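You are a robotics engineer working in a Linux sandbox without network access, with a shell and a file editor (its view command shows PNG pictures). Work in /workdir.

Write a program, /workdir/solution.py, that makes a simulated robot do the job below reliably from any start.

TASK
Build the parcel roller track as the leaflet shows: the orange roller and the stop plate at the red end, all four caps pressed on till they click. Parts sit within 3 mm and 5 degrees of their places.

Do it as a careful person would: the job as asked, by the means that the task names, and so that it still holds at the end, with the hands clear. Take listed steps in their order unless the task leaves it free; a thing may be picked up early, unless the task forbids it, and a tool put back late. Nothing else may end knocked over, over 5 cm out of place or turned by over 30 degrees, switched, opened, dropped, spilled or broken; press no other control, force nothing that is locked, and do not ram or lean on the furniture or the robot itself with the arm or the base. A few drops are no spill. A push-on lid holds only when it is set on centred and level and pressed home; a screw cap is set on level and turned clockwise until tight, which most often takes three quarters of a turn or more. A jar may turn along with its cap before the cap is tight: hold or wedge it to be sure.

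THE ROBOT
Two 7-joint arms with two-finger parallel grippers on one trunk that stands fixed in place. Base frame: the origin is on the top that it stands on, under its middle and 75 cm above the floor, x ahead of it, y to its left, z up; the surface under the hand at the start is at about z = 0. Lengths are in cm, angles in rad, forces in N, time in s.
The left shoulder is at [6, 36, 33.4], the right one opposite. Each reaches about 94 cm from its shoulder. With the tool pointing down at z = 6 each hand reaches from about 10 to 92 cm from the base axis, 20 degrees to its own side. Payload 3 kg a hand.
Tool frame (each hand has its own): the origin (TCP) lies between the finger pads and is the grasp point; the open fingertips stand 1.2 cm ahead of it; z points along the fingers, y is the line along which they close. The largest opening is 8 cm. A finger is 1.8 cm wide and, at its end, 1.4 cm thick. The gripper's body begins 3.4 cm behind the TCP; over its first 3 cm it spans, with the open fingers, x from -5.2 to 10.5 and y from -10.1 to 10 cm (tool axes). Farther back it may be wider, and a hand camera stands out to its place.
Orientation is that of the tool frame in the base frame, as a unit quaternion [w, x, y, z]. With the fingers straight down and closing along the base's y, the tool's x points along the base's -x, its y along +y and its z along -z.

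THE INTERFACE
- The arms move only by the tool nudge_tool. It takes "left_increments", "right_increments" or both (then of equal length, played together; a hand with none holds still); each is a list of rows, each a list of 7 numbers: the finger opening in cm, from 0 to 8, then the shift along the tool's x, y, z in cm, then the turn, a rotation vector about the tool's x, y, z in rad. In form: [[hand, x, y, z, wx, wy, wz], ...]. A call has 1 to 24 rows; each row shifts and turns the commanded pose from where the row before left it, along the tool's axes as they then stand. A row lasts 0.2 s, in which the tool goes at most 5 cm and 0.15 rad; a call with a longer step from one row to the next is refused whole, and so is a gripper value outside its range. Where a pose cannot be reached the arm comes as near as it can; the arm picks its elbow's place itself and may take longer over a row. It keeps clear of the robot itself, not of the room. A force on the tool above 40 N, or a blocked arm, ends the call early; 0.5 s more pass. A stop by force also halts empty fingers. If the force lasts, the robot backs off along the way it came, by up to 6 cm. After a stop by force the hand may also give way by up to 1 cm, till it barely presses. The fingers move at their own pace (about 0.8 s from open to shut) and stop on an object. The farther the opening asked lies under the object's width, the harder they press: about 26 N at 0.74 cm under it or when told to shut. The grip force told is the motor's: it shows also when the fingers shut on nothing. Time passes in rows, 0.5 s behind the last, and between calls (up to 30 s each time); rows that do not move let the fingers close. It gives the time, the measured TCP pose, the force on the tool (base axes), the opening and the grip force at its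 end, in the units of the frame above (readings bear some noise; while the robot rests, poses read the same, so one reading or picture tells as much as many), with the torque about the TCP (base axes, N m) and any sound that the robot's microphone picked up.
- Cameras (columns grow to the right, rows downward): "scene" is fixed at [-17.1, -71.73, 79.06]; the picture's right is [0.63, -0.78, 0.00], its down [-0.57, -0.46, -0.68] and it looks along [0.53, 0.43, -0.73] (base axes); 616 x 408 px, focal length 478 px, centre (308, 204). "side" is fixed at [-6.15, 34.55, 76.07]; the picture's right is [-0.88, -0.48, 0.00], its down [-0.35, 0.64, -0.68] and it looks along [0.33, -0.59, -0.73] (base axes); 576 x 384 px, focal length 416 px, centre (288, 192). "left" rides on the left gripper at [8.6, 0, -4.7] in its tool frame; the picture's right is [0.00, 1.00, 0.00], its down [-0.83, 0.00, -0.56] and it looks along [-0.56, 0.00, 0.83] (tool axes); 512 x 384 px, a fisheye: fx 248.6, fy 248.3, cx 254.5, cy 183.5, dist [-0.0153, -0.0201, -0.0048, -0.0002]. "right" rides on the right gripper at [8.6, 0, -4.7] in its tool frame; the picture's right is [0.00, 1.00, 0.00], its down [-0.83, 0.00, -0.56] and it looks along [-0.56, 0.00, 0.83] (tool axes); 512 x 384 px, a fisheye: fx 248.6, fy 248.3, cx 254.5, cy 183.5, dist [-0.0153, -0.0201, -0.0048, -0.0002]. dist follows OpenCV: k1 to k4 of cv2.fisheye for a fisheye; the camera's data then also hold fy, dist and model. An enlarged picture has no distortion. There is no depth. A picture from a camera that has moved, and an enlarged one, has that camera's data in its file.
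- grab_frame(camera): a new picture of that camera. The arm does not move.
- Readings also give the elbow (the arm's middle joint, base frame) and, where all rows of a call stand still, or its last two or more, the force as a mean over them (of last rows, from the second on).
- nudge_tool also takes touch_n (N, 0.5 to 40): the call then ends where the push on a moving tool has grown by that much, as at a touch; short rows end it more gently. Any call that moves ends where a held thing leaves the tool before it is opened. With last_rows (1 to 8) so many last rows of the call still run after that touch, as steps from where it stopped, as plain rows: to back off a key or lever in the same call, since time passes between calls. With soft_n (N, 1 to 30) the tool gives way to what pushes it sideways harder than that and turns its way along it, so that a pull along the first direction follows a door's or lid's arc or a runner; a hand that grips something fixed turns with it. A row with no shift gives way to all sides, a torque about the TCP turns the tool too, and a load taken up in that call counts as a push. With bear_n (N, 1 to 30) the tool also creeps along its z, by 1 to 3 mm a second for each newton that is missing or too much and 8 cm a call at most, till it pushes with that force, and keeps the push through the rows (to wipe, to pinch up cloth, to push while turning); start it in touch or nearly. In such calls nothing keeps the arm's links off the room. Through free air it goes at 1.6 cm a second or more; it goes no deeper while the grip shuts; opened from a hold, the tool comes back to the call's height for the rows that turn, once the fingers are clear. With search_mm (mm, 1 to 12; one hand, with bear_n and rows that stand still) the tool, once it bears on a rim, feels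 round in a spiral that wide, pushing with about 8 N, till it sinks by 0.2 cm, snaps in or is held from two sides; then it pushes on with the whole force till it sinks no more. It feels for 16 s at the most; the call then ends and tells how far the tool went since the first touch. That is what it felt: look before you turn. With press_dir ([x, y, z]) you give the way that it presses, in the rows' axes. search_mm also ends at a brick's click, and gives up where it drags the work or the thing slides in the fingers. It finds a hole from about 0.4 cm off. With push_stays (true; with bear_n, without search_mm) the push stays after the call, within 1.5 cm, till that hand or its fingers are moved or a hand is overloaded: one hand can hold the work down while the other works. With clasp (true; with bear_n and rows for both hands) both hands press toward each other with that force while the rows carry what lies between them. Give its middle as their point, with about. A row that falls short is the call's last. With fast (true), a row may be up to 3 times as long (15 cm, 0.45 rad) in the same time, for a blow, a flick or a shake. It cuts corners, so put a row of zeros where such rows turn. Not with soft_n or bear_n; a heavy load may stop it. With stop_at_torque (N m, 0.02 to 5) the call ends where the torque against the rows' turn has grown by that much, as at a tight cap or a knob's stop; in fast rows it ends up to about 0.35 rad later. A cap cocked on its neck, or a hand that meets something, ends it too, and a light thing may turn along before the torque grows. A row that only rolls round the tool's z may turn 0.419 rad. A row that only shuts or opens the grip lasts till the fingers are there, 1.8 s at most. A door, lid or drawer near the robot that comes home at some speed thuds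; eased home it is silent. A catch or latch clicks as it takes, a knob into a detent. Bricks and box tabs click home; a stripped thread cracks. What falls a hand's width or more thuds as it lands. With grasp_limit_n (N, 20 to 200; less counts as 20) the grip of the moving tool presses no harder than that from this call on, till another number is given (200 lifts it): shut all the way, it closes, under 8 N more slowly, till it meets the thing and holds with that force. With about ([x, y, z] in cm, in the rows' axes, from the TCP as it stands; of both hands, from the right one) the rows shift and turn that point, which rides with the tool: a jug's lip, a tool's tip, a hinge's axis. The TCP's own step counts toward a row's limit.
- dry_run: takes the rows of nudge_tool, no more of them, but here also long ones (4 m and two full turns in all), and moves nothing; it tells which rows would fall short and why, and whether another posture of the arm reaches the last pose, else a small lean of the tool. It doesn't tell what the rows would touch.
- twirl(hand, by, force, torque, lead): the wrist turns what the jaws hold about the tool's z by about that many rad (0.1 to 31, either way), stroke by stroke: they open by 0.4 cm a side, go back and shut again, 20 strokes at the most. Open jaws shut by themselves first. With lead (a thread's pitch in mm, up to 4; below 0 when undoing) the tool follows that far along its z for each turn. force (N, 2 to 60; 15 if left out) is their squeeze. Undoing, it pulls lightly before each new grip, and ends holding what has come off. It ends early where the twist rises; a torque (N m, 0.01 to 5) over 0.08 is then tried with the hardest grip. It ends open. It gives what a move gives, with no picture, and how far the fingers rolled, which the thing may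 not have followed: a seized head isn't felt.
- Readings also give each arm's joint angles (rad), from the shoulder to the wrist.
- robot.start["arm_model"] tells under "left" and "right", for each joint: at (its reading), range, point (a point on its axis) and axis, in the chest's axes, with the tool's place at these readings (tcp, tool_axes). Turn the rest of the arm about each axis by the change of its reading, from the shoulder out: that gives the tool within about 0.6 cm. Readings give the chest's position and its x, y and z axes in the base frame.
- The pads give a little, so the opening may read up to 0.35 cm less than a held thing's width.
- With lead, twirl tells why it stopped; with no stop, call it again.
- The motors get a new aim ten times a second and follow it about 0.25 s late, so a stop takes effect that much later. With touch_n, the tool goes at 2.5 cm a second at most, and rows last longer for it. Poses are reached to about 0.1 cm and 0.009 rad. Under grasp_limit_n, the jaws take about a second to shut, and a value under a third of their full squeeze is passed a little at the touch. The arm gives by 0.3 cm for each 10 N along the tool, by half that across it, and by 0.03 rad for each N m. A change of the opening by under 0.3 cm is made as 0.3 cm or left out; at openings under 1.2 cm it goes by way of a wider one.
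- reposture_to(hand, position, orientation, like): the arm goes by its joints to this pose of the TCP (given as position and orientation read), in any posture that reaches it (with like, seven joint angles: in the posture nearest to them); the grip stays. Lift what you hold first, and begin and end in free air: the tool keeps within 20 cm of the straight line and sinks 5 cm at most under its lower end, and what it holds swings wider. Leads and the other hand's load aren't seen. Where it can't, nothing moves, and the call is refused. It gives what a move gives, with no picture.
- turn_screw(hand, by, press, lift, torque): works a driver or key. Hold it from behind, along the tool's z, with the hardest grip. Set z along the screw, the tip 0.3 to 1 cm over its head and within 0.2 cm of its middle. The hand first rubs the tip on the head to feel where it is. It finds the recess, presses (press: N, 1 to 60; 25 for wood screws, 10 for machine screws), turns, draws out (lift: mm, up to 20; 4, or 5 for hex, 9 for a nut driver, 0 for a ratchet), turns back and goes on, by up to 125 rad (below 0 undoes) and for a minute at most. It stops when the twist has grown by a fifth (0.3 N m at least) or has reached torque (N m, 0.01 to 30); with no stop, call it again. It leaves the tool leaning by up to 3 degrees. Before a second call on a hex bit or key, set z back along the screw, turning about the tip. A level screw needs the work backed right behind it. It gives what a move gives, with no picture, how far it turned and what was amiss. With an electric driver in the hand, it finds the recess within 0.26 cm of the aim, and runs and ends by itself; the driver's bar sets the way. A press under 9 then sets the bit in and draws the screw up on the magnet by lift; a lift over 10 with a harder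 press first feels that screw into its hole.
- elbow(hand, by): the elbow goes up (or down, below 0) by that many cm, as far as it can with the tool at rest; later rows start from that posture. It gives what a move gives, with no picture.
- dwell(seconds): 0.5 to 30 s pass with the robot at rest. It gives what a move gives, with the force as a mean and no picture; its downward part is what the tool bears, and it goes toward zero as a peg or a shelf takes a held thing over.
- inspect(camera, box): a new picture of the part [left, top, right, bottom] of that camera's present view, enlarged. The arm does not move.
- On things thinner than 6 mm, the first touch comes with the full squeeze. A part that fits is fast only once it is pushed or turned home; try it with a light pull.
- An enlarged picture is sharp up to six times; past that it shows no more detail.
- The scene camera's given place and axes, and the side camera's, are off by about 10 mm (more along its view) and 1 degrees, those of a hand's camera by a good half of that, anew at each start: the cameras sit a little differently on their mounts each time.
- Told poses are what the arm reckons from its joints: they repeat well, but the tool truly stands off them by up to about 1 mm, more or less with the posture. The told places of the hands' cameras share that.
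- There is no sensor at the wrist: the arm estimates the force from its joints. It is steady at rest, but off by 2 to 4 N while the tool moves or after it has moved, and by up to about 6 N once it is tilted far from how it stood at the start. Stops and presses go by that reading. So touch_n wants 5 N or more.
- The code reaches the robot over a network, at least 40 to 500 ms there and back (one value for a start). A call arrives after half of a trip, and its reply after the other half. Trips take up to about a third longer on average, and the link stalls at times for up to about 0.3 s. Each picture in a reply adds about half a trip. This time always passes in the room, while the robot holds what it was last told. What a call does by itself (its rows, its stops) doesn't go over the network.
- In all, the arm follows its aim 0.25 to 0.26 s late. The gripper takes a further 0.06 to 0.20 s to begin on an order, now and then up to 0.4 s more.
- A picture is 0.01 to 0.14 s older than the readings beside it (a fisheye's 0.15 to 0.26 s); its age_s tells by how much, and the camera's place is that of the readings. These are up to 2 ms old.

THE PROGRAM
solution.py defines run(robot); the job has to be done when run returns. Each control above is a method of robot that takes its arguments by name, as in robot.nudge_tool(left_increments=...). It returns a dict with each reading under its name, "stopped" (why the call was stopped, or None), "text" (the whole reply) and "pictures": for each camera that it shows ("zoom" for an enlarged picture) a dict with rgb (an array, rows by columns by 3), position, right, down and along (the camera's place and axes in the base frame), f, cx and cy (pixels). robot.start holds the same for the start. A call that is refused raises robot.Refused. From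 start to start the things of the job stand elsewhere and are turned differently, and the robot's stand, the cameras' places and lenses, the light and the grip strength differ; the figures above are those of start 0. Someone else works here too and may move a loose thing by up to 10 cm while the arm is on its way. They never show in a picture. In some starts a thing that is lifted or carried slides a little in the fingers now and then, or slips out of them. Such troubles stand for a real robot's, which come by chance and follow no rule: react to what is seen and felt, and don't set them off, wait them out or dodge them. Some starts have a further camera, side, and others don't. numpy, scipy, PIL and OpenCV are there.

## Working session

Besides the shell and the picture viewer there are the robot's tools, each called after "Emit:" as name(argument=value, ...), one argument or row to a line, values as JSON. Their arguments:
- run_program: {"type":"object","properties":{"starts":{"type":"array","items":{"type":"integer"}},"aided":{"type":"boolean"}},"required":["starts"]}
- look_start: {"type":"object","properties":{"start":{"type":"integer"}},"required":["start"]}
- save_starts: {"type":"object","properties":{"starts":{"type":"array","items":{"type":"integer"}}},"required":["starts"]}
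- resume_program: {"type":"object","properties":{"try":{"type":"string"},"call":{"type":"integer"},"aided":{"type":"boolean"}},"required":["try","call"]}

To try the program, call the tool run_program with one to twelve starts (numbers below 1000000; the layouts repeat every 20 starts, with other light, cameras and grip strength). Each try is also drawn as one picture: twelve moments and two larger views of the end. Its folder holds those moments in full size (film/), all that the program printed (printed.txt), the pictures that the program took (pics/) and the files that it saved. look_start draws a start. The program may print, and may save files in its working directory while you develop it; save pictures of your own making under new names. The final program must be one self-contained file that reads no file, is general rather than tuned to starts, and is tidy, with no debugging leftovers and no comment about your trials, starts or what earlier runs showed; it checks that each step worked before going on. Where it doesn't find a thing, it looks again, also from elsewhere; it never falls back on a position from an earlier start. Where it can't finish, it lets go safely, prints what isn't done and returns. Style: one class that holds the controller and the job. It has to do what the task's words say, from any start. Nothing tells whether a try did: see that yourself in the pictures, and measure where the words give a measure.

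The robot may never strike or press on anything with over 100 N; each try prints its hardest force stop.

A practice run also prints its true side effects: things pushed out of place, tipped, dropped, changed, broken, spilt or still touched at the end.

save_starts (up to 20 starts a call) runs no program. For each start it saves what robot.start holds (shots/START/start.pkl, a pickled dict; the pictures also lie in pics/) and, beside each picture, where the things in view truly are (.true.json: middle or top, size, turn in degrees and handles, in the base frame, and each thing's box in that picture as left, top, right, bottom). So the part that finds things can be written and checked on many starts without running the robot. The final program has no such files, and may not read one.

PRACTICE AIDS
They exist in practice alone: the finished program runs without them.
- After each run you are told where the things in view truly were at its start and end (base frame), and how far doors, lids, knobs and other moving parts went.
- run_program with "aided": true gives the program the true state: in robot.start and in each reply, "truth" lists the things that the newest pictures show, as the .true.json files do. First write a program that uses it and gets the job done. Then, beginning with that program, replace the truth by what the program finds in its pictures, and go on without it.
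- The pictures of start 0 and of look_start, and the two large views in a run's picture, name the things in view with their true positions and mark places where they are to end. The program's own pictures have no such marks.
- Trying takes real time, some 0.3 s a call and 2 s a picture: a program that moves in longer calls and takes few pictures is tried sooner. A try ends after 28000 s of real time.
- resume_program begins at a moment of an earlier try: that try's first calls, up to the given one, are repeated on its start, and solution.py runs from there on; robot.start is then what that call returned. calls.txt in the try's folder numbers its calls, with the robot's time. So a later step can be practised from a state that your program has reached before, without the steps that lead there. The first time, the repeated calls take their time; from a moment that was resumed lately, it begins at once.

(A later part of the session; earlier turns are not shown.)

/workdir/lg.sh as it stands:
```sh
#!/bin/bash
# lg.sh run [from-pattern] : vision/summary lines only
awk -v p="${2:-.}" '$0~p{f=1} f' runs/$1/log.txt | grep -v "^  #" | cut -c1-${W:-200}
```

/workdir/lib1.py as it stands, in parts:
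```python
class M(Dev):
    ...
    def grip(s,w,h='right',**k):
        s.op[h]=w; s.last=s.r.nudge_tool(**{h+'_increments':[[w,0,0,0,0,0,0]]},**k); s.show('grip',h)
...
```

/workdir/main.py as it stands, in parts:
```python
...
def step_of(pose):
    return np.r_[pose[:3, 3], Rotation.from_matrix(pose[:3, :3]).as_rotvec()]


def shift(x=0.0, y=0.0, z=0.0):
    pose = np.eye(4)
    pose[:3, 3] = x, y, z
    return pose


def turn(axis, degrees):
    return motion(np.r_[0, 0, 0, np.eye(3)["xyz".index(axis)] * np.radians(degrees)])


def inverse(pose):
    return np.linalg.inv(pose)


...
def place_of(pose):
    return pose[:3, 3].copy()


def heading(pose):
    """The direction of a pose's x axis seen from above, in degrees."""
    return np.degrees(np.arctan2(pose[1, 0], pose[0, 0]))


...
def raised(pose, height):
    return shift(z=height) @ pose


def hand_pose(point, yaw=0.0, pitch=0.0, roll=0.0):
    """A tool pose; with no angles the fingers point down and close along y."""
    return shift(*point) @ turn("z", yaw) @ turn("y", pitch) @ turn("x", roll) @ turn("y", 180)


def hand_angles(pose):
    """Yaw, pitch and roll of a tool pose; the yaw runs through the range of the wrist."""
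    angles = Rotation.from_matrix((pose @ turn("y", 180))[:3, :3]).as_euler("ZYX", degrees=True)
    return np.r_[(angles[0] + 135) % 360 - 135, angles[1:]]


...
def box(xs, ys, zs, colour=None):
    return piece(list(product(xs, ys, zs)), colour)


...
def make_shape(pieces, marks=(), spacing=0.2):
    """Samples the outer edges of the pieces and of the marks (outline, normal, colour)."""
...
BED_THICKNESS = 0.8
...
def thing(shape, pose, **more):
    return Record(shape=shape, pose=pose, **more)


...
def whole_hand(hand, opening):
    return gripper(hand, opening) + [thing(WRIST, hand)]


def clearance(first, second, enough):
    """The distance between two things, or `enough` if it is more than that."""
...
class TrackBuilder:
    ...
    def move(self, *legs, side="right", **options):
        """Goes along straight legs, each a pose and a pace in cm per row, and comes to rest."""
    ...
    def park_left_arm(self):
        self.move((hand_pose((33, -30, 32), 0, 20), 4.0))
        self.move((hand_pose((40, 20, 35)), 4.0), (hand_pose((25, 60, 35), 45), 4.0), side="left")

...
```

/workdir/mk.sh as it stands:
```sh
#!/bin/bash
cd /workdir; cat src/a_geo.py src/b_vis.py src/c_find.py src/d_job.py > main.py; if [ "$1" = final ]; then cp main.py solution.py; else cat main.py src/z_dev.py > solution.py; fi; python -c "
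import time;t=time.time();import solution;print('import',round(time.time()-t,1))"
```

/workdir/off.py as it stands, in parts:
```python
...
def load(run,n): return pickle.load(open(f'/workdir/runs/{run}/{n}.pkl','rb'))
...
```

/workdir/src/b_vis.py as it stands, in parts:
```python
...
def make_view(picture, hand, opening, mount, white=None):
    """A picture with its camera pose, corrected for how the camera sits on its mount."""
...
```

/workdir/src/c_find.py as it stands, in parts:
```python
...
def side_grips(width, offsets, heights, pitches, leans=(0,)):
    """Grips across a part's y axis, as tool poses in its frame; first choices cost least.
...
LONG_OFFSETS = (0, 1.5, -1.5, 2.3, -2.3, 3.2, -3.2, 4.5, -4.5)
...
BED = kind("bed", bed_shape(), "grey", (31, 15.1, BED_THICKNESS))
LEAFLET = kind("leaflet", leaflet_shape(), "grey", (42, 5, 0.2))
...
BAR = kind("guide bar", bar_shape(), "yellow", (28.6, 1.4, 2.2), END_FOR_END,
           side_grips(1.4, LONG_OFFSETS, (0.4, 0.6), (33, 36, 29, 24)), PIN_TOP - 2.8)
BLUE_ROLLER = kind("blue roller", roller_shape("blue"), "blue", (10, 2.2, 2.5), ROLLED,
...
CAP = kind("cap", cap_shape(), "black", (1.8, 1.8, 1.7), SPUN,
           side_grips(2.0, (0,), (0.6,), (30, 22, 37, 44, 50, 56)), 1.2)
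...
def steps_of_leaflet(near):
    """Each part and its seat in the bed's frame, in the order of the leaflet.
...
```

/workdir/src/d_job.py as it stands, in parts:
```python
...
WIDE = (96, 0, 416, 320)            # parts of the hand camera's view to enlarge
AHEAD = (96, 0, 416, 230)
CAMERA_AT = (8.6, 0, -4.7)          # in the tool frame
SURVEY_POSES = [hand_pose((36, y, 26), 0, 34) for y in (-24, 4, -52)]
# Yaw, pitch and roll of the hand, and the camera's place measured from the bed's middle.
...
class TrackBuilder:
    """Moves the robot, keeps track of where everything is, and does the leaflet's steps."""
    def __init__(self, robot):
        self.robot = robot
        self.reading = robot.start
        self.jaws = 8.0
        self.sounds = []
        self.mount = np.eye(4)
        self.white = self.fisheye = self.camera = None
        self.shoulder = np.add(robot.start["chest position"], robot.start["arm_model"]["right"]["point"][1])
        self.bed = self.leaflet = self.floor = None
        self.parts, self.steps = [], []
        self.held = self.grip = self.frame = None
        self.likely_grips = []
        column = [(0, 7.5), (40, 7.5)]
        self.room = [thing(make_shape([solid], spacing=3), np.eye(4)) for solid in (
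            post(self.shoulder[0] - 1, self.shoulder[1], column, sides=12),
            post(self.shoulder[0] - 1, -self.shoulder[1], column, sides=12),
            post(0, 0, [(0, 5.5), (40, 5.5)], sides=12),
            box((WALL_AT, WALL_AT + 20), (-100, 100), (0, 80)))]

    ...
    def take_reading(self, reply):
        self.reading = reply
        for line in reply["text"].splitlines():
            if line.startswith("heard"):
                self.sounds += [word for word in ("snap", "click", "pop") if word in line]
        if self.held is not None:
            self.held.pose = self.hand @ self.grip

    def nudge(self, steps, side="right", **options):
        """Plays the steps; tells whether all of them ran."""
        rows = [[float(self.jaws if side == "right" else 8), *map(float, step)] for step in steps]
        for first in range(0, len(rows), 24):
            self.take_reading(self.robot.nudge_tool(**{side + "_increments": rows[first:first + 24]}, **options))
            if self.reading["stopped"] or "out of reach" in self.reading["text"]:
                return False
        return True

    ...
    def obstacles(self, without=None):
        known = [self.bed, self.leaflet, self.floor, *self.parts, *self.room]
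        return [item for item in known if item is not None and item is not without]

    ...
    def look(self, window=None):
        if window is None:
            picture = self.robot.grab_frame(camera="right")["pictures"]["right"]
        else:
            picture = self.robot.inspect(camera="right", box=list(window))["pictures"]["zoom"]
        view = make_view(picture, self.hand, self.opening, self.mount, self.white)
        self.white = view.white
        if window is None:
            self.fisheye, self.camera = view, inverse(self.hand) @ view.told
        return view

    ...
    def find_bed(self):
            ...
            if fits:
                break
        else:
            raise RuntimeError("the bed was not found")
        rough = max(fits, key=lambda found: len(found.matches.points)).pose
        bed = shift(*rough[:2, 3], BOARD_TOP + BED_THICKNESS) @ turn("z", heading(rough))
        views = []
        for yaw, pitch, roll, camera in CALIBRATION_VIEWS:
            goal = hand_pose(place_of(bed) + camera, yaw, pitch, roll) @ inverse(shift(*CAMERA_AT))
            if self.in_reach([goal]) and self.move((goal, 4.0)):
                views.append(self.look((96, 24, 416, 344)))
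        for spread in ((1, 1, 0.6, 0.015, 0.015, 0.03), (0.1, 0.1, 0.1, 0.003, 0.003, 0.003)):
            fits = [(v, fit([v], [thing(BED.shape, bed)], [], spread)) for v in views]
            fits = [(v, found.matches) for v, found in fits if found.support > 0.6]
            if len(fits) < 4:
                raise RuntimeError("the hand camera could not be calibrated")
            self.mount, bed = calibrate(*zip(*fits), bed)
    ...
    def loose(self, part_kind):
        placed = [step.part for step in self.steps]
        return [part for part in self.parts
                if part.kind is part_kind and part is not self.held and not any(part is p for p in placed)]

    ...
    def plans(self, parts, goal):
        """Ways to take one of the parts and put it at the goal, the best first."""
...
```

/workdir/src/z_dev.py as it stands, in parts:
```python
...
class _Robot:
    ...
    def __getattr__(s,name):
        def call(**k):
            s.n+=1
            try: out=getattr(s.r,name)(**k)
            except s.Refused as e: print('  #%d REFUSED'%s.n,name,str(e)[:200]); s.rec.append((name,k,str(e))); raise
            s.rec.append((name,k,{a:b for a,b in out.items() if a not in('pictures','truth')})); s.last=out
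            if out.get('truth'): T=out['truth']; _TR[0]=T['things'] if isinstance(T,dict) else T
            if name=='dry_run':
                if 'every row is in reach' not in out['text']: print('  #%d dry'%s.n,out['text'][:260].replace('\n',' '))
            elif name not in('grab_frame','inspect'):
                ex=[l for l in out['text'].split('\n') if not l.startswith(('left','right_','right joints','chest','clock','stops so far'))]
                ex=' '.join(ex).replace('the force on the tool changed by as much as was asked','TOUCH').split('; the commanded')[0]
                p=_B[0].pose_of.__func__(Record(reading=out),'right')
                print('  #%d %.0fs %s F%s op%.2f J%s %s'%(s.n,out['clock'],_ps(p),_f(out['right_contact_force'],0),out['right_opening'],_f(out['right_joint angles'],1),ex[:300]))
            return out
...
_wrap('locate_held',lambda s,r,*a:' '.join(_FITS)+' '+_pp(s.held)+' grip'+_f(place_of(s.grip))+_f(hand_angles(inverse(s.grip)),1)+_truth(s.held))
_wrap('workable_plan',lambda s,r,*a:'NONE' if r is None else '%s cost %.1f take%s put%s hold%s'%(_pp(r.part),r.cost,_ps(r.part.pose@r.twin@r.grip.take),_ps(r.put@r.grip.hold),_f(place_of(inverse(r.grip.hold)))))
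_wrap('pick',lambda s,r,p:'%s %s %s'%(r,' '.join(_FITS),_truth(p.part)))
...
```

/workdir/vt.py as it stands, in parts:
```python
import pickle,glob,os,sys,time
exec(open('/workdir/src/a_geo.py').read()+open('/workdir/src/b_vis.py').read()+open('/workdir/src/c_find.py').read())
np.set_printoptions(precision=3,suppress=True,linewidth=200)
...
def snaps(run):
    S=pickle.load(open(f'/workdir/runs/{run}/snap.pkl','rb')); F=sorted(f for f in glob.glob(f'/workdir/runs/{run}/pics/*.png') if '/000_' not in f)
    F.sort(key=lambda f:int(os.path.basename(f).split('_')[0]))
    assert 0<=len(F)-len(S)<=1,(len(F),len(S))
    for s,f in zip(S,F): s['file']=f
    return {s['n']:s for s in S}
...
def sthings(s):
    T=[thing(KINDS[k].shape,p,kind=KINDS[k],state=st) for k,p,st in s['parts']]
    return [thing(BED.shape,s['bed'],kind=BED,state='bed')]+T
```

```bash
cd /workdir && python - <<'E'
s=open('src/d_job.py').read()
s=s.replace('''        if window is None:
            picture =''','''        if not self.at_rest:
            self.take_reading(self.robot.dwell(seconds=0.5))
            self.at_rest = True
        if window is None:
            picture =''')
s=s.replace('''        if window is None:
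            self.fisheye, self.camera = view, inverse(self.hand) @ view.told
''','')
s=s.replace('''        self.mount = np.eye(4)
        self.white = self.fisheye = self.camera = None
''','''        self.at_rest = True
        self.mount, self.white = np.eye(4), None
        self.fisheye = make_view(robot.start["pictures"]["right"], self.hand, 8.0, self.mount)
        self.camera = inverse(self.hand) @ self.fisheye.told
''')
s=s.replace('''        for first in range(0, len(rows), 24):
''','''        self.at_rest = False
        for first in range(0, len(rows), 24):
''')
s=s.replace("AHEAD = (96, 0, 416, 230)","AHEAD = (96, 0, 416, 160)")
s=s.replace('CAMERA_AT = (8.6, 0, -4.7)          # in the tool frame\n','')
s=s.replace("inverse(shift(*CAMERA_AT))","shift(*-place_of(self.camera))")
open('src/d_job.py','w').write(s)
s=open('src/c_find.py').read()
s=s.replace("side_grips(1.4, LONG_OFFSETS, (0.4, 0.6)","side_grips(1.4, LONG_OFFSETS[:-2], (0.4, 0.6)")
open('src/c_find.py','w').write(s)
s=open('src/z_dev.py').read()
s=s.replace("elif name not in('grab_frame','inspect'):","elif name not in('grab_frame','inspect','dwell'):")
open('src/z_dev.py','w').write(s)
E
./mk.sh
```

```text
import 0.5
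```

Emit:
run_program(
  starts=[0,1],
  aided=true,
)

```text
start 0: the program ran to its end; ended at 507 s after 442 calls; force stops 0; side effects: none; picture: runs/017_start0/film.png
truly, at the start (base frame, cm): slotted rail middle [29.8, -4.0, 2.0], turned 0.0 degrees; yellow guide bar middle [29.8, 6.4, 1.7], turned 0.0 degrees; slotted rail middle [29.8, 1.2, 2.0], turned 0.0 degrees; yellow guide bar middle [29.8, 11.6, 1.7], turned 0.0 degrees; blue roller middle [22.4, -45.6, 2.1], turned -90.0 degrees; blue roller middle [22.4, -58.6, 2.1], turned -90.0 degrees; blue roller middle [37.2, -45.6, 2.1], turned -90.0 degrees; blue roller middle [37.2, -52.1, 2.1], turned -90.0 degrees; orange brake roller middle [22.4, -52.1, 2.1], turned -90.0 degrees; red stop plate middle [40.3, -13.5, 3.9], turned 0.0 degrees; green ramp middle [39.2, -33.0, 2.2], turned 0.0 degrees; push cap middle [34.8, -10.0, 1.5], turned -90.0 degrees; push cap middle [36.8, -21.0, 1.5], turned 55.0 degrees; push cap middle [34.8, -32.5, 1.5], turned -90.0 degrees; push cap middle [33.6, -35.8, 1.5], turned 94.0 degrees; track leaflet middle [55.2, -24.0, 13.3], turned -90.0 degrees
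truly, at the end (base frame, cm): slotted rail middle [29.4, -24.1, 2.8], turned 90.0 degrees; yellow guide bar middle [29.4, -24.0, 5.3], turned 90.0 degrees; slotted rail middle [17.8, -24.1, 2.8], turned 90.0 degrees; yellow guide bar middle [17.7, -24.0, 5.3], turned 90.0 degrees; blue roller middle [23.5, -15.5, 3.3], turned -90.0 degrees; blue roller middle [23.7, -24.1, 3.3], turned -90.0 degrees; blue roller middle [23.6, -19.8, 3.3], turned -90.0 degrees; blue roller middle [23.6, -28.4, 3.3], turned -90.0 degrees; orange brake roller middle [23.7, -32.7, 3.3], turned -90.0 degrees; red stop plate middle [23.6, -35.7, 4.5], turned -90.0 degrees; green ramp middle [23.5, -11.4, 3.0], turned -90.0 degrees; push cap middle [34.8, -10.0, 1.5], turned -90.0 degrees; push cap middle [36.8, -21.0, 1.5], turned 55.0 degrees; push cap middle [34.8, -32.5, 1.5], turned -90.0 degrees; push cap middle [33.6, -35.8, 1.5], turned 93.0 degrees; track bed middle [23.6, -24.0, 4.1], turned -90.0 degrees
done 11 /15 !! pick #349 the part is no longer where it was 0.00/205
 !! do_step #442 no way to take the part 
 Not done: no way to take the part ['cap', 'cap', 'cap', 'cap']

start 1: the program ran to its end; ended at 219 s after 162 calls; force stops 0; side effects: track roller3 is still touched; picture: runs/017_start1/film.png
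truly, at the start (base frame, cm): slotted rail middle [29.8, -4.0, 2.0], turned 0.0 degrees; yellow guide bar middle [29.8, 6.4, 1.7], turned 0.0 degrees; slotted rail middle [29.8, 1.2, 2.0], turned 0.0 degrees; yellow guide bar middle [36.4, 11.9, 1.7], turned 1.0 degrees; blue roller middle [22.4, -45.6, 2.1], turned -90.0 degrees; blue roller middle [22.4, -58.6, 2.1], turned -90.0 degrees; blue roller middle [37.2, -45.6, 2.1], turned -90.0 degrees; blue roller middle [37.2, -52.1, 2.1], turned -90.0 degrees; orange brake roller middle [22.4, -52.1, 2.1], turned -90.0 degrees; red stop plate middle [40.3, -13.5, 3.9], turned 0.0 degrees; green ramp middle [39.2, -33.0, 2.2], turned 0.0 degrees; push cap middle [34.4, -7.0, 1.5], turned -178.0 degrees; push cap middle [36.8, -18.1, 1.5], turned 14.0 degrees; push cap middle [34.8, -32.5, 1.5], turned -90.0 degrees; push cap middle [34.8, -38.0, 1.5], turned -90.0 degrees; track leaflet middle [55.2, -24.0, 13.3], turned -90.0 degrees
truly, at the end (base frame, cm): slotted rail middle [29.5, -23.9, 2.8], turned 90.0 degrees; yellow guide bar middle [29.8, 6.4, 1.7], turned 0.0 degrees; slotted rail middle [17.8, -24.0, 2.8], turned 90.0 degrees; yellow guide bar middle [36.4, 11.9, 1.7], turned 1.0 degrees; blue roller middle [22.4, -45.6, 2.1], turned -90.0 degrees; blue roller middle [22.4, -58.6, 2.1], turned -90.0 degrees; blue roller middle [37.2, -45.6, 2.1], turned -90.0 degrees; blue roller middle [23.6, -28.2, 6.4], turned -90.0 degrees; orange brake roller middle [23.6, -32.5, 3.3], turned -90.0 degrees; red stop plate middle [40.3, -13.5, 3.9], turned 0.0 degrees; green ramp middle [39.2, -33.0, 2.2], turned 0.0 degrees; push cap middle [34.4, -7.0, 1.5], turned -178.0 degrees; push cap middle [36.8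, -18.1, 1.5], turned 14.0 degrees; push cap middle [34.8, -32.5, 1.5], turned -90.0 degrees; push cap middle [34.8, -38.0, 1.5], turned -90.0 degrees; track bed middle [23.6, -24.0, 4.1], turned -90.0 degrees
truly, parts that move: right drawer of the table slides from 0 (shut) to 310 (open) mm: 0 at the start, 0 to 0 on the way, 0 at the end
done 3 /15 !! align #162 the part could not be brought over its seat 
 Not done: the part could not be brought over its seat ['blue roller', 'blue roller', 'blue roller', 'blue roll
```

```bash
cd /workdir && W=170 ./lg.sh 017_start0 "workable_plan orange" | sed 's/^locate_//; s/workable_plan/PLAN/' | grep -v "^track\|^pick True" | awk 'NR<12 || NR>24'; echo; tail -14 runs/017_start1/log.txt | cut -c1-330
```

```text
PLAN orange roller[22.27 -52.18 2.18] y0.2 t0.1 cost 1.9 take[22.42 -52.18 3.04][0 30 -0] put[23.73 -32.69 4.19][-0 30 -0] hold[-0.30 0.00 0.82] 
held 0.92/123 0.91/123 0.89/244 orange roller[23.59 -32.79 6.93] y-0.4 t1.2 grip[-0.23 -0.06 0.70][0.9 30.2 1.3] T[23.6, -32.7, 6.9] y-90.0 t90 
held 0.90/118 0.91/115 0.87/234 orange roller[23.73 -32.67 5.15] y0.0 t2.8 grip[-0.23 -0.04 0.72][0.9 33.2 1.4] T[23.7, -32.6, 5.1] y-89.0 t93 
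insert False h1.84 
held 0.93/118 0.93/117 0.87/234 orange roller[23.71 -32.64 6.71] y0.5 t2.9 grip[-0.27 -0.06 0.73][0.9 33.3 1.6] T[23.7, -32.6, 6.7] y-89.0 t93 
held 0.93/115 0.93/114 0.85/220 orange roller[23.82 -32.74 3.33] y-0.1 t0.1 grip[-0.34 -0.04 0.61][1.0 33.5 1.7] T[23.7, -32.7, 3.3] y-90.0 t90 
insert True h0.01 
seated True 0.91/342 0.93/329 orange roller[23.68 -32.77 3.32] y-0.3 t0.4 off[0.11 0.11 0.02] T[23.7, -32.7, 3.3] y-90.0 t90 
PLAN blue roller[37.14 -52.21 2.16] y-0.7 t0.2 cost 3.0 take[37.29 -52.21 3.02][-1 30 0] put[23.73 -28.39 4.19][-0 30 -0] hold[-0.30 0.00 0.82] 
held 0.88/128 0.88/128 0.69/248 blue roller[23.48 -28.55 6.78] y0.0 t1.7 grip[-0.30 -0.06 0.90][0.9 31.2 1.5] T[23.5, -28.5, 6.9] y-90.0 t91 
held 0.91/117 0.83/127 0.74/229 blue roller[23.68 -28.31 3.35] y0.2 t0.8 grip[-0.21 -0.06 0.75][0.4 31.3 0.7] T[23.6, -28.2, 3.3] y-90.0 t90 
held 0.96/111 0.96/111 0.69/262 blue roller[23.75 -15.60 6.64] y-0.7 t1.7 grip[-1.08 -0.10 0.04][0.1 28.6 -0.5] T[23.6, -15.5, 6.8] y-91.0 t90 
held 1.00/72 1.00/71 0.93/146 blue roller[23.52 -15.56 3.44] y0.1 t0.9 grip[-0.86 -0.07 -0.04][-0.1 29.9 -0.4] T[23.5, -15.5, 3.4] y-90.0 t91 
insert True h0.09 
seated True 0.95/257 0.94/261 blue roller[23.40 -15.60 3.39] y0.0 t0.2 off[0.19 0.13 0.08] T[23.5, -15.5, 3.3] y-90.0 t90 
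PLAN ramp[39.11 -33.07 2.31] y-90.2 t0.1 cost 3.6 take[39.12 -30.27 2.76][90 -0 0] put[26.40 -11.39 3.40][-0 0 -0] hold[2.80 -0.00 0.45] 
held 0.80/236 0.79/236 0.74/384 ramp[23.80 -11.38 7.10] y179.7 t0.4 grip[2.67 -0.05 0.45][180.0 -0.0 0.0] T[23.8, -11.3, 7.0] y-90.0 t0 
held 0.77/236 0.77/236 0.70/380 ramp[23.59 -11.45 5.44] y-179.9 t0.3 grip[2.66 -0.04 0.38][180.1 -0.0 0.2] T[23.6, -11.4, 5.3] y-90.0 t0 
insert True h2.45 
seated True 0.93/434 0.93/434 ramp[23.47 -11.43 3.06] y-179.9 t0.3 off[0.13 0.07 0.11] T[23.5, -11.4, 3.0] y-90.0 t0 
PLAN stop plate[40.37 -13.62 3.89] y90.0 t0.4 cost 0.9 take[40.35 -11.47 6.45][90 28 -0] put[25.72 -35.68 7.09][-0 28 -0] hold[0.69 0.00 3.27] 
held 0.99/128 0.99/128 0.94/205 stop plate[23.42 -35.59 8.50] y-0.2 t1.0 grip[0.58 -0.05 3.35][-0.1 27.4 -0.3] T[23.4, -35.5, 8.6] y-90.0 t0 
held 0.98/128 0.98/127 0.98/205 stop plate[23.74 -35.74 5.85] y0.2 t0.6 grip[0.53 -0.05 3.40][0.1 27.8 0.2] T[23.7, -35.7, 6.0] y-90.0 t1 
insert False h1.30 
held 0.98/128 0.97/129 0.92/205 stop plate[23.72 -35.70 8.62] y0.3 t0.3 grip[0.55 -0.06 3.39][-0.1 27.7 -0.2] T[23.7, -35.7, 8.8] y-90.0 t1 
held 0.98/88 0.98/87 0.98/132 stop plate[23.65 -35.80 4.54] y0.1 t0.3 grip[0.60 -0.07 3.25][0.0 27.8 -0.1] T[23.6, -35.7, 4.5] y-90.0 t0 
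insert True h-0.01 
seated True 0.97/281 0.98/280 stop plate[23.68 -35.83 4.48] y-0.0 t0.6 off[0.10 0.15 0.09] T[23.6, -35.7, 4.5] y-90.0 t0 
PLAN guide bar[29.76 11.42 1.81] y-0.0 t0.1 cost 3.0 take[32.24 11.42 2.65][-0 36 -0] put[17.75 -21.60 6.18][90 36 0] hold[1.51 0.00 2.14] 
!! pick #349 the part is no longer where it was 0.00/205
guide bar: the part is no longer where it was
survey leaflet [45.58 -24.11 0.39] y-90.1 t0.3; guide bar[29.72 6.32 1.75] y-0.2 t0.3; guide bar[30.17 15.77 1.80] y3.1 t0.1; cap[33.51 -35.93 1.55] y-0.1 t0.0; cap[36.71
PLAN guide bar[30.17 15.77 1.80] y3.1 t0.1 cost 2.9 take[32.64 15.90 2.65][3 36 0] put[17.75 -21.60 6.18][90 36 0] hold[1.51 0.00 2.14] 
held 1.00/183 1.00/183 1.00/304 guide bar[20.03 -24.36 10.02] y89.7 t0.2 grip[1.73 0.05 2.30][-0.1 36.1 -0.2] T[20.1, -24.2, 10.0] y90.0 t0 
held 1.00/183 1.00/183 1.00/301 guide bar[17.77 -24.12 7.79] y89.9 t0.1 grip[1.68 0.01 2.28][0.1 36.2 0.1] T[17.8, -24.0, 7.8] y90.0 t0 
held 1.00/171 1.00/168 1.00/281 guide bar[17.71 -24.07 5.34] y89.9 t0.2 grip[1.69 0.04 2.30][0.1 36.5 -0.0] T[17.7, -24.0, 5.3] y90.0 t0 
insert True h0.06 
seated True 0.99/383 0.99/324 guide bar[17.73 -24.03 5.38] y89.9 t0.5 off[0.05 0.03 0.08] T[17.7, -24.0, 5.3] y90.0 t0 
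PLAN guide bar[29.72 6.32 1.75] y-0.2 t0.3 cost 2.3 take[31.34 6.31 2.63][-0 24 0] put[29.45 -22.47 6.18][90 24 0] hold[1.13 0.00 1.46] 
held 1.00/128 1.00/128 0.99/220 guide bar[27.30 -24.12 9.93] y90.1 t0.3 grip[1.12 0.02 1.48][-0.0 23.7 0.0] T[27.3, -24.1, 9.9] y90.0 t0 
held 1.00/129 1.00/130 1.00/222 guide bar[29.44 -24.12 7.89] y90.0 t0.4 grip[1.13 0.02 1.46][0.1 23.6 0.0] T[29.5, -24.1, 7.9] y90.0 t0 
held 1.00/129 1.00/130 1.00/222 guide bar[29.43 -24.05 5.35] y90.0 t0.1 grip[1.14 0.04 1.44][0.0 23.8 0.1] T[29.5, -24.0, 5.3] y90.0 t0 
insert True h0.07 
seated True 0.99/395 0.99/393 guide bar[29.42 -24.11 5.36] y90.0 t0.0 off[0.02 0.03 0.06] T[29.4, -24.0, 5.3] y90.0 t0 
PLAN NONE (1.7s)
!! do_step #442 no way to take the part 
Not done: no way to take the part ['cap', 'cap', 'cap', 'cap']
cpu 34 real 762

  #149 201s [36.30 -51.91 8.72][0 30 0] F[-1 -3 1] op3.60 J[1.6 -0.4 -2.0 2.5 -0.7 1.1 0.1] 
  #152 204s [36.26 -51.96 6.08][0 30 0] F[-2 -1 1] op3.60 J[1.6 -0.5 -2.1 2.5 -0.8 1.1 0.2] 
  #153 207s [36.31 -52.01 2.66][0 30 -0] F[-2 -0 1] op3.60 J[1.7 -0.6 -2.2 2.5 -0.9 1.0 0.3] 
  #154 208s [36.30 -52.01 2.65][0 30 -0] F[-2 -0 2] op2.41 J[1.7 -0.6 -2.2 2.5 -0.9 1.0 0.3] 
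  #155 210s [36.24 -51.99 5.07][0 30 -0] F[-2 -2 -2] op2.41 J[1.7 -0.5 -2.2 2.5 -0.8 1.0 0.2] 
pick True 0.94/217  T[37.1, -52.0, 4.5] y-90.0 t90 
  #157 215s [22.77 -28.18 7.44][-0 30 -0] F[-1 -1 -0] op2.41 J[1.5 -0.4 -1.5 3.0 -0.5 0.8 0.6] 
locate_held 0.91/132 0.90/132 0.71/288 blue roller[23.74 -28.05 6.84] y-0.2 t1.6 grip[-1.15 0.13 0.03][0.6 28.9 0.8] T[23.7, -28.2, 6.9] y-91.0 t90 
locate_track 0.95/450 0.95/450 0.98/357 [23.56 -23.84 1.42] y-90.0 t0.1 
  #162 218s [22.71 -28.20 6.94][1 29 1] F[-1 -1 -0] op2.41 J[1.5 -0.4 -1.5 3.0 -0.5 0.7 0.6] right hand out of reach, approached as far as the arm can: row 2 (row 2: the arm would meet the robot's body; short by 0.4 cm and 0.017 rad)
!! align #162 the part could not be brought over its seat 
blue roller: the part could not be brought over its seat
Not done: the part could not be brought over its seat ['blue roller', 'blue roller', 'blue roller', 'blue roller', 'ramp', 'stop plate', 'guide bar', 'guide bar', 'cap', 'cap', 'cap', 'cap']
cpu 18 real 306
```

```bash
cd /workdir && cat kin.py | head -40; cat > t1.py <<'E'
from vt import *
def pose(o):
    P=shift(*o['right_position']); P[:3,:3]=Rotation.from_quat(np.roll(o['right_orientation'],-1)).as_matrix(); return P
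def margin(h):
    a=h[:3,2]; t=place_of(h)-21*a-np.array([6,-36,33.4]); l=t@a; s=np.linalg.norm(t-l*a); return np.hypot(s-8.8,l)-21.3
C=pickle.load(open('runs/017_start1/calls.pkl','rb'))
print(C[0][2]['arm_model']['right']['range'])
for i,(n,k,o) in enumerate(C):
    if n=='nudge_tool' and 105<i<163: h=pose(o); print(i,np.round(place_of(h),2),np.round(hand_angles(h)),'m%.1f'%margin(h),np.round(o['right_joint angles'],2),np.round(o['right_elbow']))
E
python t1.py; awk '/workable_plan orange/{f=1} /insert True/{if(f)exit} f' runs/017_start0/log.txt | tail -n +8 | cut -c1-130 | grep -v held
```

```text
import pickle, numpy as np
from lib0 import *
from scipy.optimize import least_squares
np.set_printoptions(precision=3,suppress=True,linewidth=170)
st=pickle.load(open('shots/0/start.pkl','rb'))
AM=st['arm_model']; CH=np.array(st['chest position'])
if __name__=='__main__':
    print(st.keys()); print(AM['right']); print(st['text'])
def fk(h,q,joints=False):
    m=AM[h]; R=np.eye(3); t=np.zeros(3); pts=[]
    for i in range(7):
        a=np.array(m['axis'][i]); a/=np.linalg.norm(a); p=np.array(m['point'][i])
        pts.append(R@p+t+CH)
        Ri=Rot.from_rotvec(a*(q[i]-m['at'][i])).as_matrix()
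        t=t+R@(p-Ri@p); R=R@Ri
    out=(R@np.array(m['tcp'])+t+CH, R@np.array(m['tool_axes']).T)
    return (*out,np.array(pts)) if joints else out
def ik(h,p,R,q0,fix=None):
    lo,hi=np.array(AM[h]['range']).T
    def res(q):
        pp,RR=fk(h,q); r=np.r_[pp-p,20*Rot.from_matrix(RR@R.T).as_rotvec(),0.01*(q-q0)]
        return r if fix is None else np.r_[r,20*(q[fix[0]]-fix[1])]
    r=least_squares(res,np.clip(q0,lo+1e-3,hi-1e-3),bounds=(lo,hi)); return r.x,np.linalg.norm(r.fun[:6])
[[-2.86234, 2.86234], [-1.72788, 1.72788], [-2.86234, 2.86234], [0.10472, 3.03687], [-2.86234, 2.86234], [-0.57596, 3.12414], [-3.64774, 2.07694]]
110 [ 29.46 -22.36   3.77] [90. 29.  0.] m5.3 [ 0.38  0.19  0.24  2.82 -0.82  0.63 -0.16] [ 18. -29.  63.]
111 [ 29.5  -22.35   8.73] [90. 29.  0.] m4.3 [ 0.39 -0.03  0.29  2.88 -0.59  0.72 -0.36] [ 12. -31.  65.]
115 [ 22.45 -22.32  10.76] [90. 29.  0.] m-0.3 [ 0.76 -0.25  0.13  3.03 -0.4   0.8  -0.35] [  5. -35.  66.]
120 [ 22.41 -52.02   9.07] [ 0. 30. -0.] m2.2 [-0.06 -0.12 -0.59  2.95 -0.53  0.81 -0.17] [  9. -41.  66.]
123 [ 22.49 -51.97   6.32] [ 0. 30. -0.] m2.5 [-0.04  0.02 -0.59  2.94 -0.48  0.66 -0.19] [ 13. -41.  65.]
124 [ 22.47 -51.94   2.95] [ 0. 30.  0.] m3.7 [-0.05  0.21 -0.54  2.91 -0.37  0.52 -0.24] [ 19. -41.  63.]
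125 [ 22.46 -51.94   2.94] [ 0. 30.  0.] m3.7 [-0.05  0.21 -0.54  2.91 -0.37  0.52 -0.24] [ 19. -41.  63.]
126 [ 22.47 -51.97   5.46] [ 0. 30.  0.] m2.9 [-0.04  0.07 -0.58  2.93 -0.44  0.63 -0.21] [ 15. -41.  64.]
128 [ 23.59 -32.41   7.5 ] [ 0. 30. -0.] m-0.3 [ 1.3  -0.35 -1.39  3.03 -0.48  0.8   0.45] [ 11. -47.  64.]
133 [ 23.73 -32.6    6.83] [ 1. 30.  1.] m-0.0 [ 1.38 -0.31 -1.47  3.02 -0.44  0.75  0.41] [ 12. -46.  64.]
134 [ 23.71 -32.55   4.15] [ 1. 30.  2.] m0.6 [ 1.87 -0.28 -1.97  3.   -0.45  0.63  0.39] [ 17. -45.  63.]
139 [ 23.7  -32.55   4.14] [ 1. 30.  2.] m0.6 [ 1.87 -0.28 -1.97  3.   -0.45  0.63  0.39] [ 17. -45.  63.]
140 [ 23.7  -32.51   9.15] [ 1. 30.  2.] m-0.4 [ 1.13 -0.42 -1.24  3.03 -0.48  0.88  0.44] [  9. -49.  63.]
144 [ 23.61 -25.54  11.15] [ 1. 30.  2.] m0.9 [ 1.33 -0.46 -1.15  3.   -0.31  0.89  0.58] [ 11. -49.  63.]
149 [ 36.3  -51.91   8.72] [ 0. 30.  0.] m15.0 [ 1.57 -0.44 -2.03  2.53 -0.67  1.08  0.13] [ 13. -53.  61.]
152 [ 36.26 -51.96   6.08] [ 0. 30.  0.] m15.2 [ 1.64 -0.52 -2.13  2.51 -0.76  1.06  0.19] [ 14. -55.  59.]
153 [ 36.31 -52.01   2.66] [ 0. 30. -0.] m15.7 [ 1.72 -0.62 -2.24  2.48 -0.88  1.03  0.26] [ 16. -57.  56.]
154 [ 36.3  -52.01   2.65] [ 0. 30. -0.] m15.7 [ 1.72 -0.62 -2.24  2.48 -0.88  1.03  0.26] [ 16. -57.  56.]
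155 [ 36.24 -51.99   5.07] [ 0. 30. -0.] m15.1 [ 1.67 -0.54 -2.17  2.51 -0.8   1.04  0.21] [ 15. -55.  58.]
157 [ 22.77 -28.18   7.44] [-0. 30. -0.] m-0.2 [ 1.52 -0.41 -1.49  3.03 -0.48  0.77  0.61] [ 14. -48.  63.]
162 [ 22.71 -28.2    6.94] [ 1. 29.  1.] m-0.7 [ 1.55 -0.42 -1.54  3.03 -0.54  0.74  0.63] [ 14. -49.  62.]
  #127 161s [23.74 -32.73 7.64][-0 30 -0] F[0 0 -1] op2.40 J[1.2 -0.3 -1.3 3.0 -0.4 0.8 0.4] 
locate_track 1.00/450 1.00/450 0.97/296 [23.66 -24.06 1.40] y-89.9 t0.2 
  #132 165s [23.83 -32.54 6.66][1 30 1] F[-0 -0 -1] op2.40 J[1.4 -0.3 -1.4 3.0 -0.4 0.7 0.3] 
  #133 166s [23.84 -32.62 6.68][1 31 1] F[1 -0 -1] op2.40 J[1.4 -0.3 -1.5 3.0 -0.3 0.7 0.3] 
  #134 167s [23.90 -32.63 5.88][1 30 1] F[0 1 -1] op2.40 J[1.6 -0.2 -1.6 3.0 -0.3 0.7 0.3] stopped in row 5 (right hand): TOUCH
insert False h1.84 
  #139 171s [23.86 -32.60 7.48][1 30 1] F[-0 -0 -2] op2.40 J[1.3 -0.3 -1.3 3.0 -0.4 0.8 0.4] 
locate_track 0.97/450 0.98/450 0.98/274 [23.66 -24.07 1.41] y-90.0 t0.2 
  #144 174s [23.88 -32.62 6.74][1 33 1] F[-0 -1 -0] op2.40 J[1.5 -0.2 -1.5 3.0 -0.3 0.8 0.3] 
  #145 177s [23.88 -32.71 4.03][1 34 2] F[1 -0 -0] op2.40 J[2.0 -0.3 -2.1 3.0 -0.4 0.7 0.4] stopped in row 14 (right hand): TOUCH
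```

```bash
cd /workdir && cat > ob.py <<'E'
import pickle,sys,glob,os,time
exec(open('/workdir/vt.py').read().replace("open('/workdir/src/c_find.py').read())","open('/workdir/src/c_find.py').read()+open('/workdir/src/d_job.py').read())"))
class Fake:
    Refused=KeyError
    def __init__(s,k=0): s.start=pickle.load(open(f'/workdir/shots/{k}/start.pkl','rb'))
def builder(s):
    b=TrackBuilder(Fake()); b.mount=s['mount']; b.white=s['white']; bed=s['bed']; b.bed=thing(BED.shape,bed)
    b.floor=thing(make_shape([box((-90,90),(-60,60),(-9,-BED_THICKNESS))],spacing=20),bed); b.steps=steps_of_leaflet(-1)
    b.leaflet=thing(LEAFLET.shape,s['leaflet']); b.parts=sthings(s)[1:]
    for p in b.parts:
        if p.state=='placed': min([t for t in b.steps if t.kind is p.kind],key=lambda t:np.linalg.norm(place_of(bed@t.seat)-place_of(p.pose))).part=p
    return b
def margin(h):
    a=h[:3,2]; t=place_of(h)-21*a-np.array([6,-36,33.4]); l=t@a; s=np.linalg.norm(t-l*a); return np.hypot(s-8.8,l)-21.3
def ps(T): return '%s%s'%(np.round(place_of(T),1),np.round(hand_angles(T)))
E
cat > t1.py <<'E'
from ob import *
S=snaps('017_start0'); s=S[max(S)]; b=builder(s)
st=b.steps[10]; st.part=[p for p in b.parts if p.kind is BAR and p.state!='placed'][0]; st.part.pose=b.bed.pose@st.seat
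def worst(h,op,obs):
    r=[(clearance(m,o,1.0),i,getattr(getattr(o,'kind',None),'name',j)) for i,m in enumerate(whole_hand(h,op)) for j,o in enumerate(obs)]; r=min(r,key=lambda x:x[0]); return '%.2f %s %s'%r
for st in b.steps[11:]:
    g=b.bed.pose@st.seat; print('seat',place_of(g))
    for pitch in (22,30,37,44,50,56):
        print(' ',pitch,' | '.join('%d: m%.1f %s'%(y,margin(h),worst(h,2.5,b.obstacles())) for y in (-45,0,30,60,90,120) for h in [hand_pose(place_of(g)+[0,0,.7],y,pitch)] if margin(h)>-1.5))
    if st is b.steps[12]: break
for c in b.loose(CAP):
    print('cap',place_of(c.pose))
    for pitch in (30,37,44,50):
        print(' ',pitch,' | '.join('%d: %s'%(y,worst(h,3.1,b.obstacles())) for y in (-90,-45,0,45,90,135,180) for h in [c.pose@turn('z',y-heading(c.pose))@side_grips(2,(0,),(.6,),(pitch,))[0].take] if float(worst(h,3.1,b.obstacles()).split()[0])>-.3))
P=b.plans(b.loose(CAP),b.bed.pose@b.steps[11].seat); print([(round(p.cost,1),ps(p.part.pose@p.twin@p.grip.take),ps(p.put@p.grip.hold)) for p in P[:3]])
E
python t1.py; grep "dry" runs/017_start0/log.txt | tail -3 | cut -c1-250
```

```text
seat [ 17.732 -37.475   7.302]
  22 
  30 
  37 
  44 0: m-0.8 -0.04 0 stop plate
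  50 -45: m-0.0 -0.63 0 stop plate | 0: m1.5 -0.08 0 stop plate | 30: m0.0 0.04 1 stop plate
  56 -45: m2.2 -0.63 0 stop plate | 0: m3.8 -0.18 0 stop plate | 30: m2.3 -0.24 1 stop plate | 60: m-1.1 -0.57 1 18
seat [ 17.764 -10.675   7.278]
  22 0: m2.5 0.10 0 guide bar | 30: m5.2 0.20 0 guide bar | 60: m6.4 0.19 0 guide bar | 90: m5.8 0.55 0 guide bar | 120: m3.6 0.19 0 guide bar
  30 0: m4.5 0.06 0 guide bar | 30: m8.1 0.08 0 guide bar | 60: m9.6 0.25 0 guide bar | 90: m8.8 0.55 0 guide bar | 120: m5.9 0.25 0 guide bar
  37 0: m6.4 0.05 0 guide bar | 30: m10.6 0.05 0 guide bar | 60: m12.4 0.33 0 guide bar | 90: m11.5 0.55 0 guide bar | 120: m8.0 -0.42 2 20
  44 -45: m-1.4 0.12 0 guide bar | 0: m8.4 0.06 0 guide bar | 30: m13.0 0.05 0 guide bar | 60: m15.1 0.28 0 guide bar | 90: m14.1 0.55 0 guide bar | 120: m10.2 -0.64 2 20
  50 -45: m-0.5 0.19 0 guide bar | 0: m10.1 0.09 0 guide bar | 30: m15.2 0.09 0 guide bar | 60: m17.4 0.19 0 guide bar | 90: m16.3 0.55 0 guide bar | 120: m12.1 -0.76 2 20
  56 -45: m0.5 0.24 0 guide bar | 0: m11.8 0.13 0 guide bar | 30: m17.2 0.13 0 guide bar | 60: m19.6 0.14 0 guide bar | 90: m18.4 0.55 0 guide bar | 120: m13.9 -0.87 2 20
cap [ 33.514 -35.928   1.549]
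  30 
  37 
  44 
  50 
cap [ 36.713 -21.149   1.539]
  30 -45: -0.26 1 guide bar | 0: 0.32 0 2 | 45: -0.24 1 guide bar
  37 -45: -0.07 1 guide bar | 0: -0.16 2 1 | 45: -0.09 1 guide bar
  44 -45: -0.21 1 1 | 0: -0.17 2 1 | 45: -0.21 1 1
  50 -45: -0.21 1 1 | 0: -0.21 2 1 | 45: -0.21 2 1
cap [ 34.716 -32.629   1.537]
  30 
  37 
  44 
  50 
cap [ 34.742 -10.139   1.564]
  30 0: 0.35 0 2 | 45: 0.35 0 2 | 90: -0.11 1 guide bar
  37 0: 0.32 0 2 | 45: 0.32 0 2 | 90: 0.32 0 2
  44 0: -0.20 2 1 | 45: 0.31 0 2 | 90: 0.30 0 2
  50 0: -0.17 2 1 | 45: -0.00 1 1 | 90: 0.31 0 2
[(np.float64(7.4), '[34.8 -9.9  2.4][79. 50.  0.]', '[ 17.9 -37.3   8.1][45. 50.  0.]'), (np.float64(7.7), '[34.8 -9.9  2.4][64. 50.  0.]', '[ 17.9 -37.3   8.1][45. 50.  0.]'), (np.float64(8.0), '[34.7 -9.9  2.4][94. 50.  0.]', '[ 17.9 -37.3   8.1][45. 50.  0.]')]
  #440 dry right hand would fall short: row 12, 13, 14 (row 12: the arm would meet the robot's body; short by 1.6 cm and 0.035 rad; no clear posture reaches the last pose from here)
  #441 dry right hand would fall short: row 12, 13, 14 (row 12: the arm would meet the robot's body; short by 1.6 cm and 0.035 rad; no clear posture reaches the last pose from here)
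  #442 dry right hand would fall short: row 12, 13, 14 (row 12: the arm would meet the robot's body; short by 1.6 cm and 0.052 rad; no clear posture reaches the last pose from here)
```

```bash
cd /workdir && cat main.py > solution.py && cat >> solution.py <<'E'

def run(robot):
    b=TrackBuilder(robot); b.park_left_arm(); b.move((hand_pose((32,-36,16),0,45),4.0))
    out=open('log.txt','w')
    def t(p,y,pi,up):
        h=hand_pose(p,y,pi); poses=[b.hand,raised(h,up),h]
        rows=[[3.0,*map(float,step_of(inverse(a)@c))] for a,c in zip(poses,poses[1:])]
        x=robot.dry_run(right_increments=rows)['text']
        return 'ok' if 'every row is in reach' in x else ('B' if 'body' in x else 'R')+x.split('short by ')[-1].split(' ')[0]
    for pi in (42,46,50,54):
        print('cap',pi,[(y,t((17.95,-37.4,8.5),y,pi,3)) for y in (-30,-15,0,15,30)],file=out)
    for pi in (28,32,36):
        print('roller',pi,[(x,y,t((x,y,4.1),0,pi,5)) for x in (22.7,23.7) for y in (-32.6,-28.3)],file=out)
    for pi in (28,33,38):
        print('plate',pi,[(x,t((x,-35.6,7.1),0,pi,5)) for x in (23.7,25.7)],file=out)
    b.move((hand_pose((33,-30,32),0,20),4.0)); print(b.reading['right_joint angles'],b.reading['clock'],file=out)
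    r=robot.reposture_to(hand='right',position=b.reading['right_position'],orientation=b.reading['right_orientation'],like=[1.6,-0.8,-1.6,2.6,0,1.5,0]); print(r['text'],file=out)
    r=robot.reposture_to(hand='right',position=b.reading['right_position'],orientation=b.reading['right_orientation'],like=[0.1,-0.6,0.1,2.6,0.1,1.5,0.1]); print(r['text'],file=out)
    out.close()
E
```

```text
(no output)
```

Emit:
run_program(
  starts=[0],
  aided=true,
)

```text
start 0: the program ran to its end; ended at 18 s after 44 calls; force stops 0; side effects: none; picture: runs/018_start0/film.png
truly, at the start (base frame, cm): slotted rail middle [29.8, -4.0, 2.0], turned 0.0 degrees; yellow guide bar middle [29.8, 6.4, 1.7], turned 0.0 degrees; slotted rail middle [29.8, 1.2, 2.0], turned 0.0 degrees; yellow guide bar middle [29.8, 11.6, 1.7], turned 0.0 degrees; blue roller middle [22.4, -45.6, 2.1], turned -90.0 degrees; blue roller middle [22.4, -58.6, 2.1], turned -90.0 degrees; blue roller middle [37.2, -45.6, 2.1], turned -90.0 degrees; blue roller middle [37.2, -52.1, 2.1], turned -90.0 degrees; orange brake roller middle [22.4, -52.1, 2.1], turned -90.0 degrees; red stop plate middle [40.3, -13.5, 3.9], turned 0.0 degrees; green ramp middle [39.2, -33.0, 2.2], turned 0.0 degrees; push cap middle [34.8, -10.0, 1.5], turned -90.0 degrees; push cap middle [36.8, -21.0, 1.5], turned 55.0 degrees; push cap middle [34.8, -32.5, 1.5], turned -90.0 degrees; push cap middle [33.6, -35.8, 1.5], turned 94.0 degrees; track leaflet middle [55.2, -24.0, 13.3], turned -90.0 degrees
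truly, at the end (base frame, cm): slotted rail middle [29.8, -4.0, 2.0], turned 0.0 degrees; yellow guide bar middle [29.8, 6.4, 1.7], turned 0.0 degrees; slotted rail middle [29.8, 1.2, 2.0], turned 0.0 degrees; yellow guide bar middle [29.8, 11.6, 1.7], turned 0.0 degrees; blue roller middle [22.4, -45.6, 2.1], turned -90.0 degrees; blue roller middle [22.4, -58.6, 2.1], turned -90.0 degrees; blue roller middle [37.2, -45.6, 2.1], turned -90.0 degrees; blue roller middle [37.2, -52.1, 2.1], turned -90.0 degrees; orange brake roller middle [22.4, -52.1, 2.1], turned -90.0 degrees; red stop plate middle [40.3, -13.5, 3.9], turned 0.0 degrees; green ramp middle [39.2, -33.0, 2.2], turned 0.0 degrees; push cap middle [34.8, -10.0, 1.5], turned -90.0 degrees; push cap middle [36.8, -21.0, 1.5], turned 55.0 degrees; push cap middle [34.8, -32.5, 1.5], turned -90.0 degrees; push cap middle [33.6, -35.8, 1.5], turned 94.0 degrees; track board middle [29.8, -24.0, 1.3], turned -90.0 degrees
```

```bash
cd /workdir && grep -v "^left\|^chest" runs/018_start0/log.txt | cut -c1-250
```

```text
cap 42 [(-30, 'R2.5'), (-15, 'ok'), (0, 'ok'), (15, 'R2.3'), (30, 'R2.8')]
cap 46 [(-30, 'R1.1'), (-15, 'ok'), (0, 'ok'), (15, 'R1.0'), (30, 'R1.8')]
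cap 50 [(-30, 'B0.3'), (-15, 'ok'), (0, 'ok'), (15, 'B0.6'), (30, 'B1.8')]
cap 54 [(-30, 'B0.3'), (-15, 'ok'), (0, 'ok'), (15, 'B0.6'), (30, 'B1.8')]
roller 28 [(22.7, -32.6, 'ok'), (22.7, -28.3, 'ok'), (23.7, -32.6, 'ok'), (23.7, -28.3, 'ok')]
roller 32 [(22.7, -32.6, 'ok'), (22.7, -28.3, 'ok'), (23.7, -32.6, 'ok'), (23.7, -28.3, 'ok')]
roller 36 [(22.7, -32.6, 'ok'), (22.7, -28.3, 'ok'), (23.7, -32.6, 'ok'), (23.7, -28.3, 'ok')]
plate 28 [(23.7, 'ok'), (25.7, 'ok')]
plate 33 [(23.7, 'ok'), (25.7, 'ok')]
plate 38 [(23.7, 'ok'), (25.7, 'ok')]
[0.066, -0.627, 0.105, 2.648, 0.105, 1.466, 0.112] 13.6
clock: 16.0
right_position: [33.08, -29.93, 31.97]
right_orientation: [-0.173, 0.001, 0.985, -0.004]
right_contact_force: [-0.6, -0.6, 0.0]
right_torque: [-0.06, -0.02, 0.07]
right_opening: 8.01
right_grip_force: 0.1
right_joint angles: [1.044, -0.864, -0.75, 2.63, -0.361, 1.55, 0.656]
right_elbow: [0.8, -56.19, 58.48]
clock: 18.4
right_position: [33.04, -29.91, 31.97]
right_orientation: [-0.173, 0.002, 0.985, -0.003]
right_contact_force: [0.1, 0.0, 1.2]
right_torque: [-0.19, 0.0, 0.1]
right_opening: 8.01
right_grip_force: 0.0
right_joint angles: [0.082, -0.627, 0.091, 2.649, 0.098, 1.463, 0.122]
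right_elbow: [-5.9, -36.19, 63.79]
```

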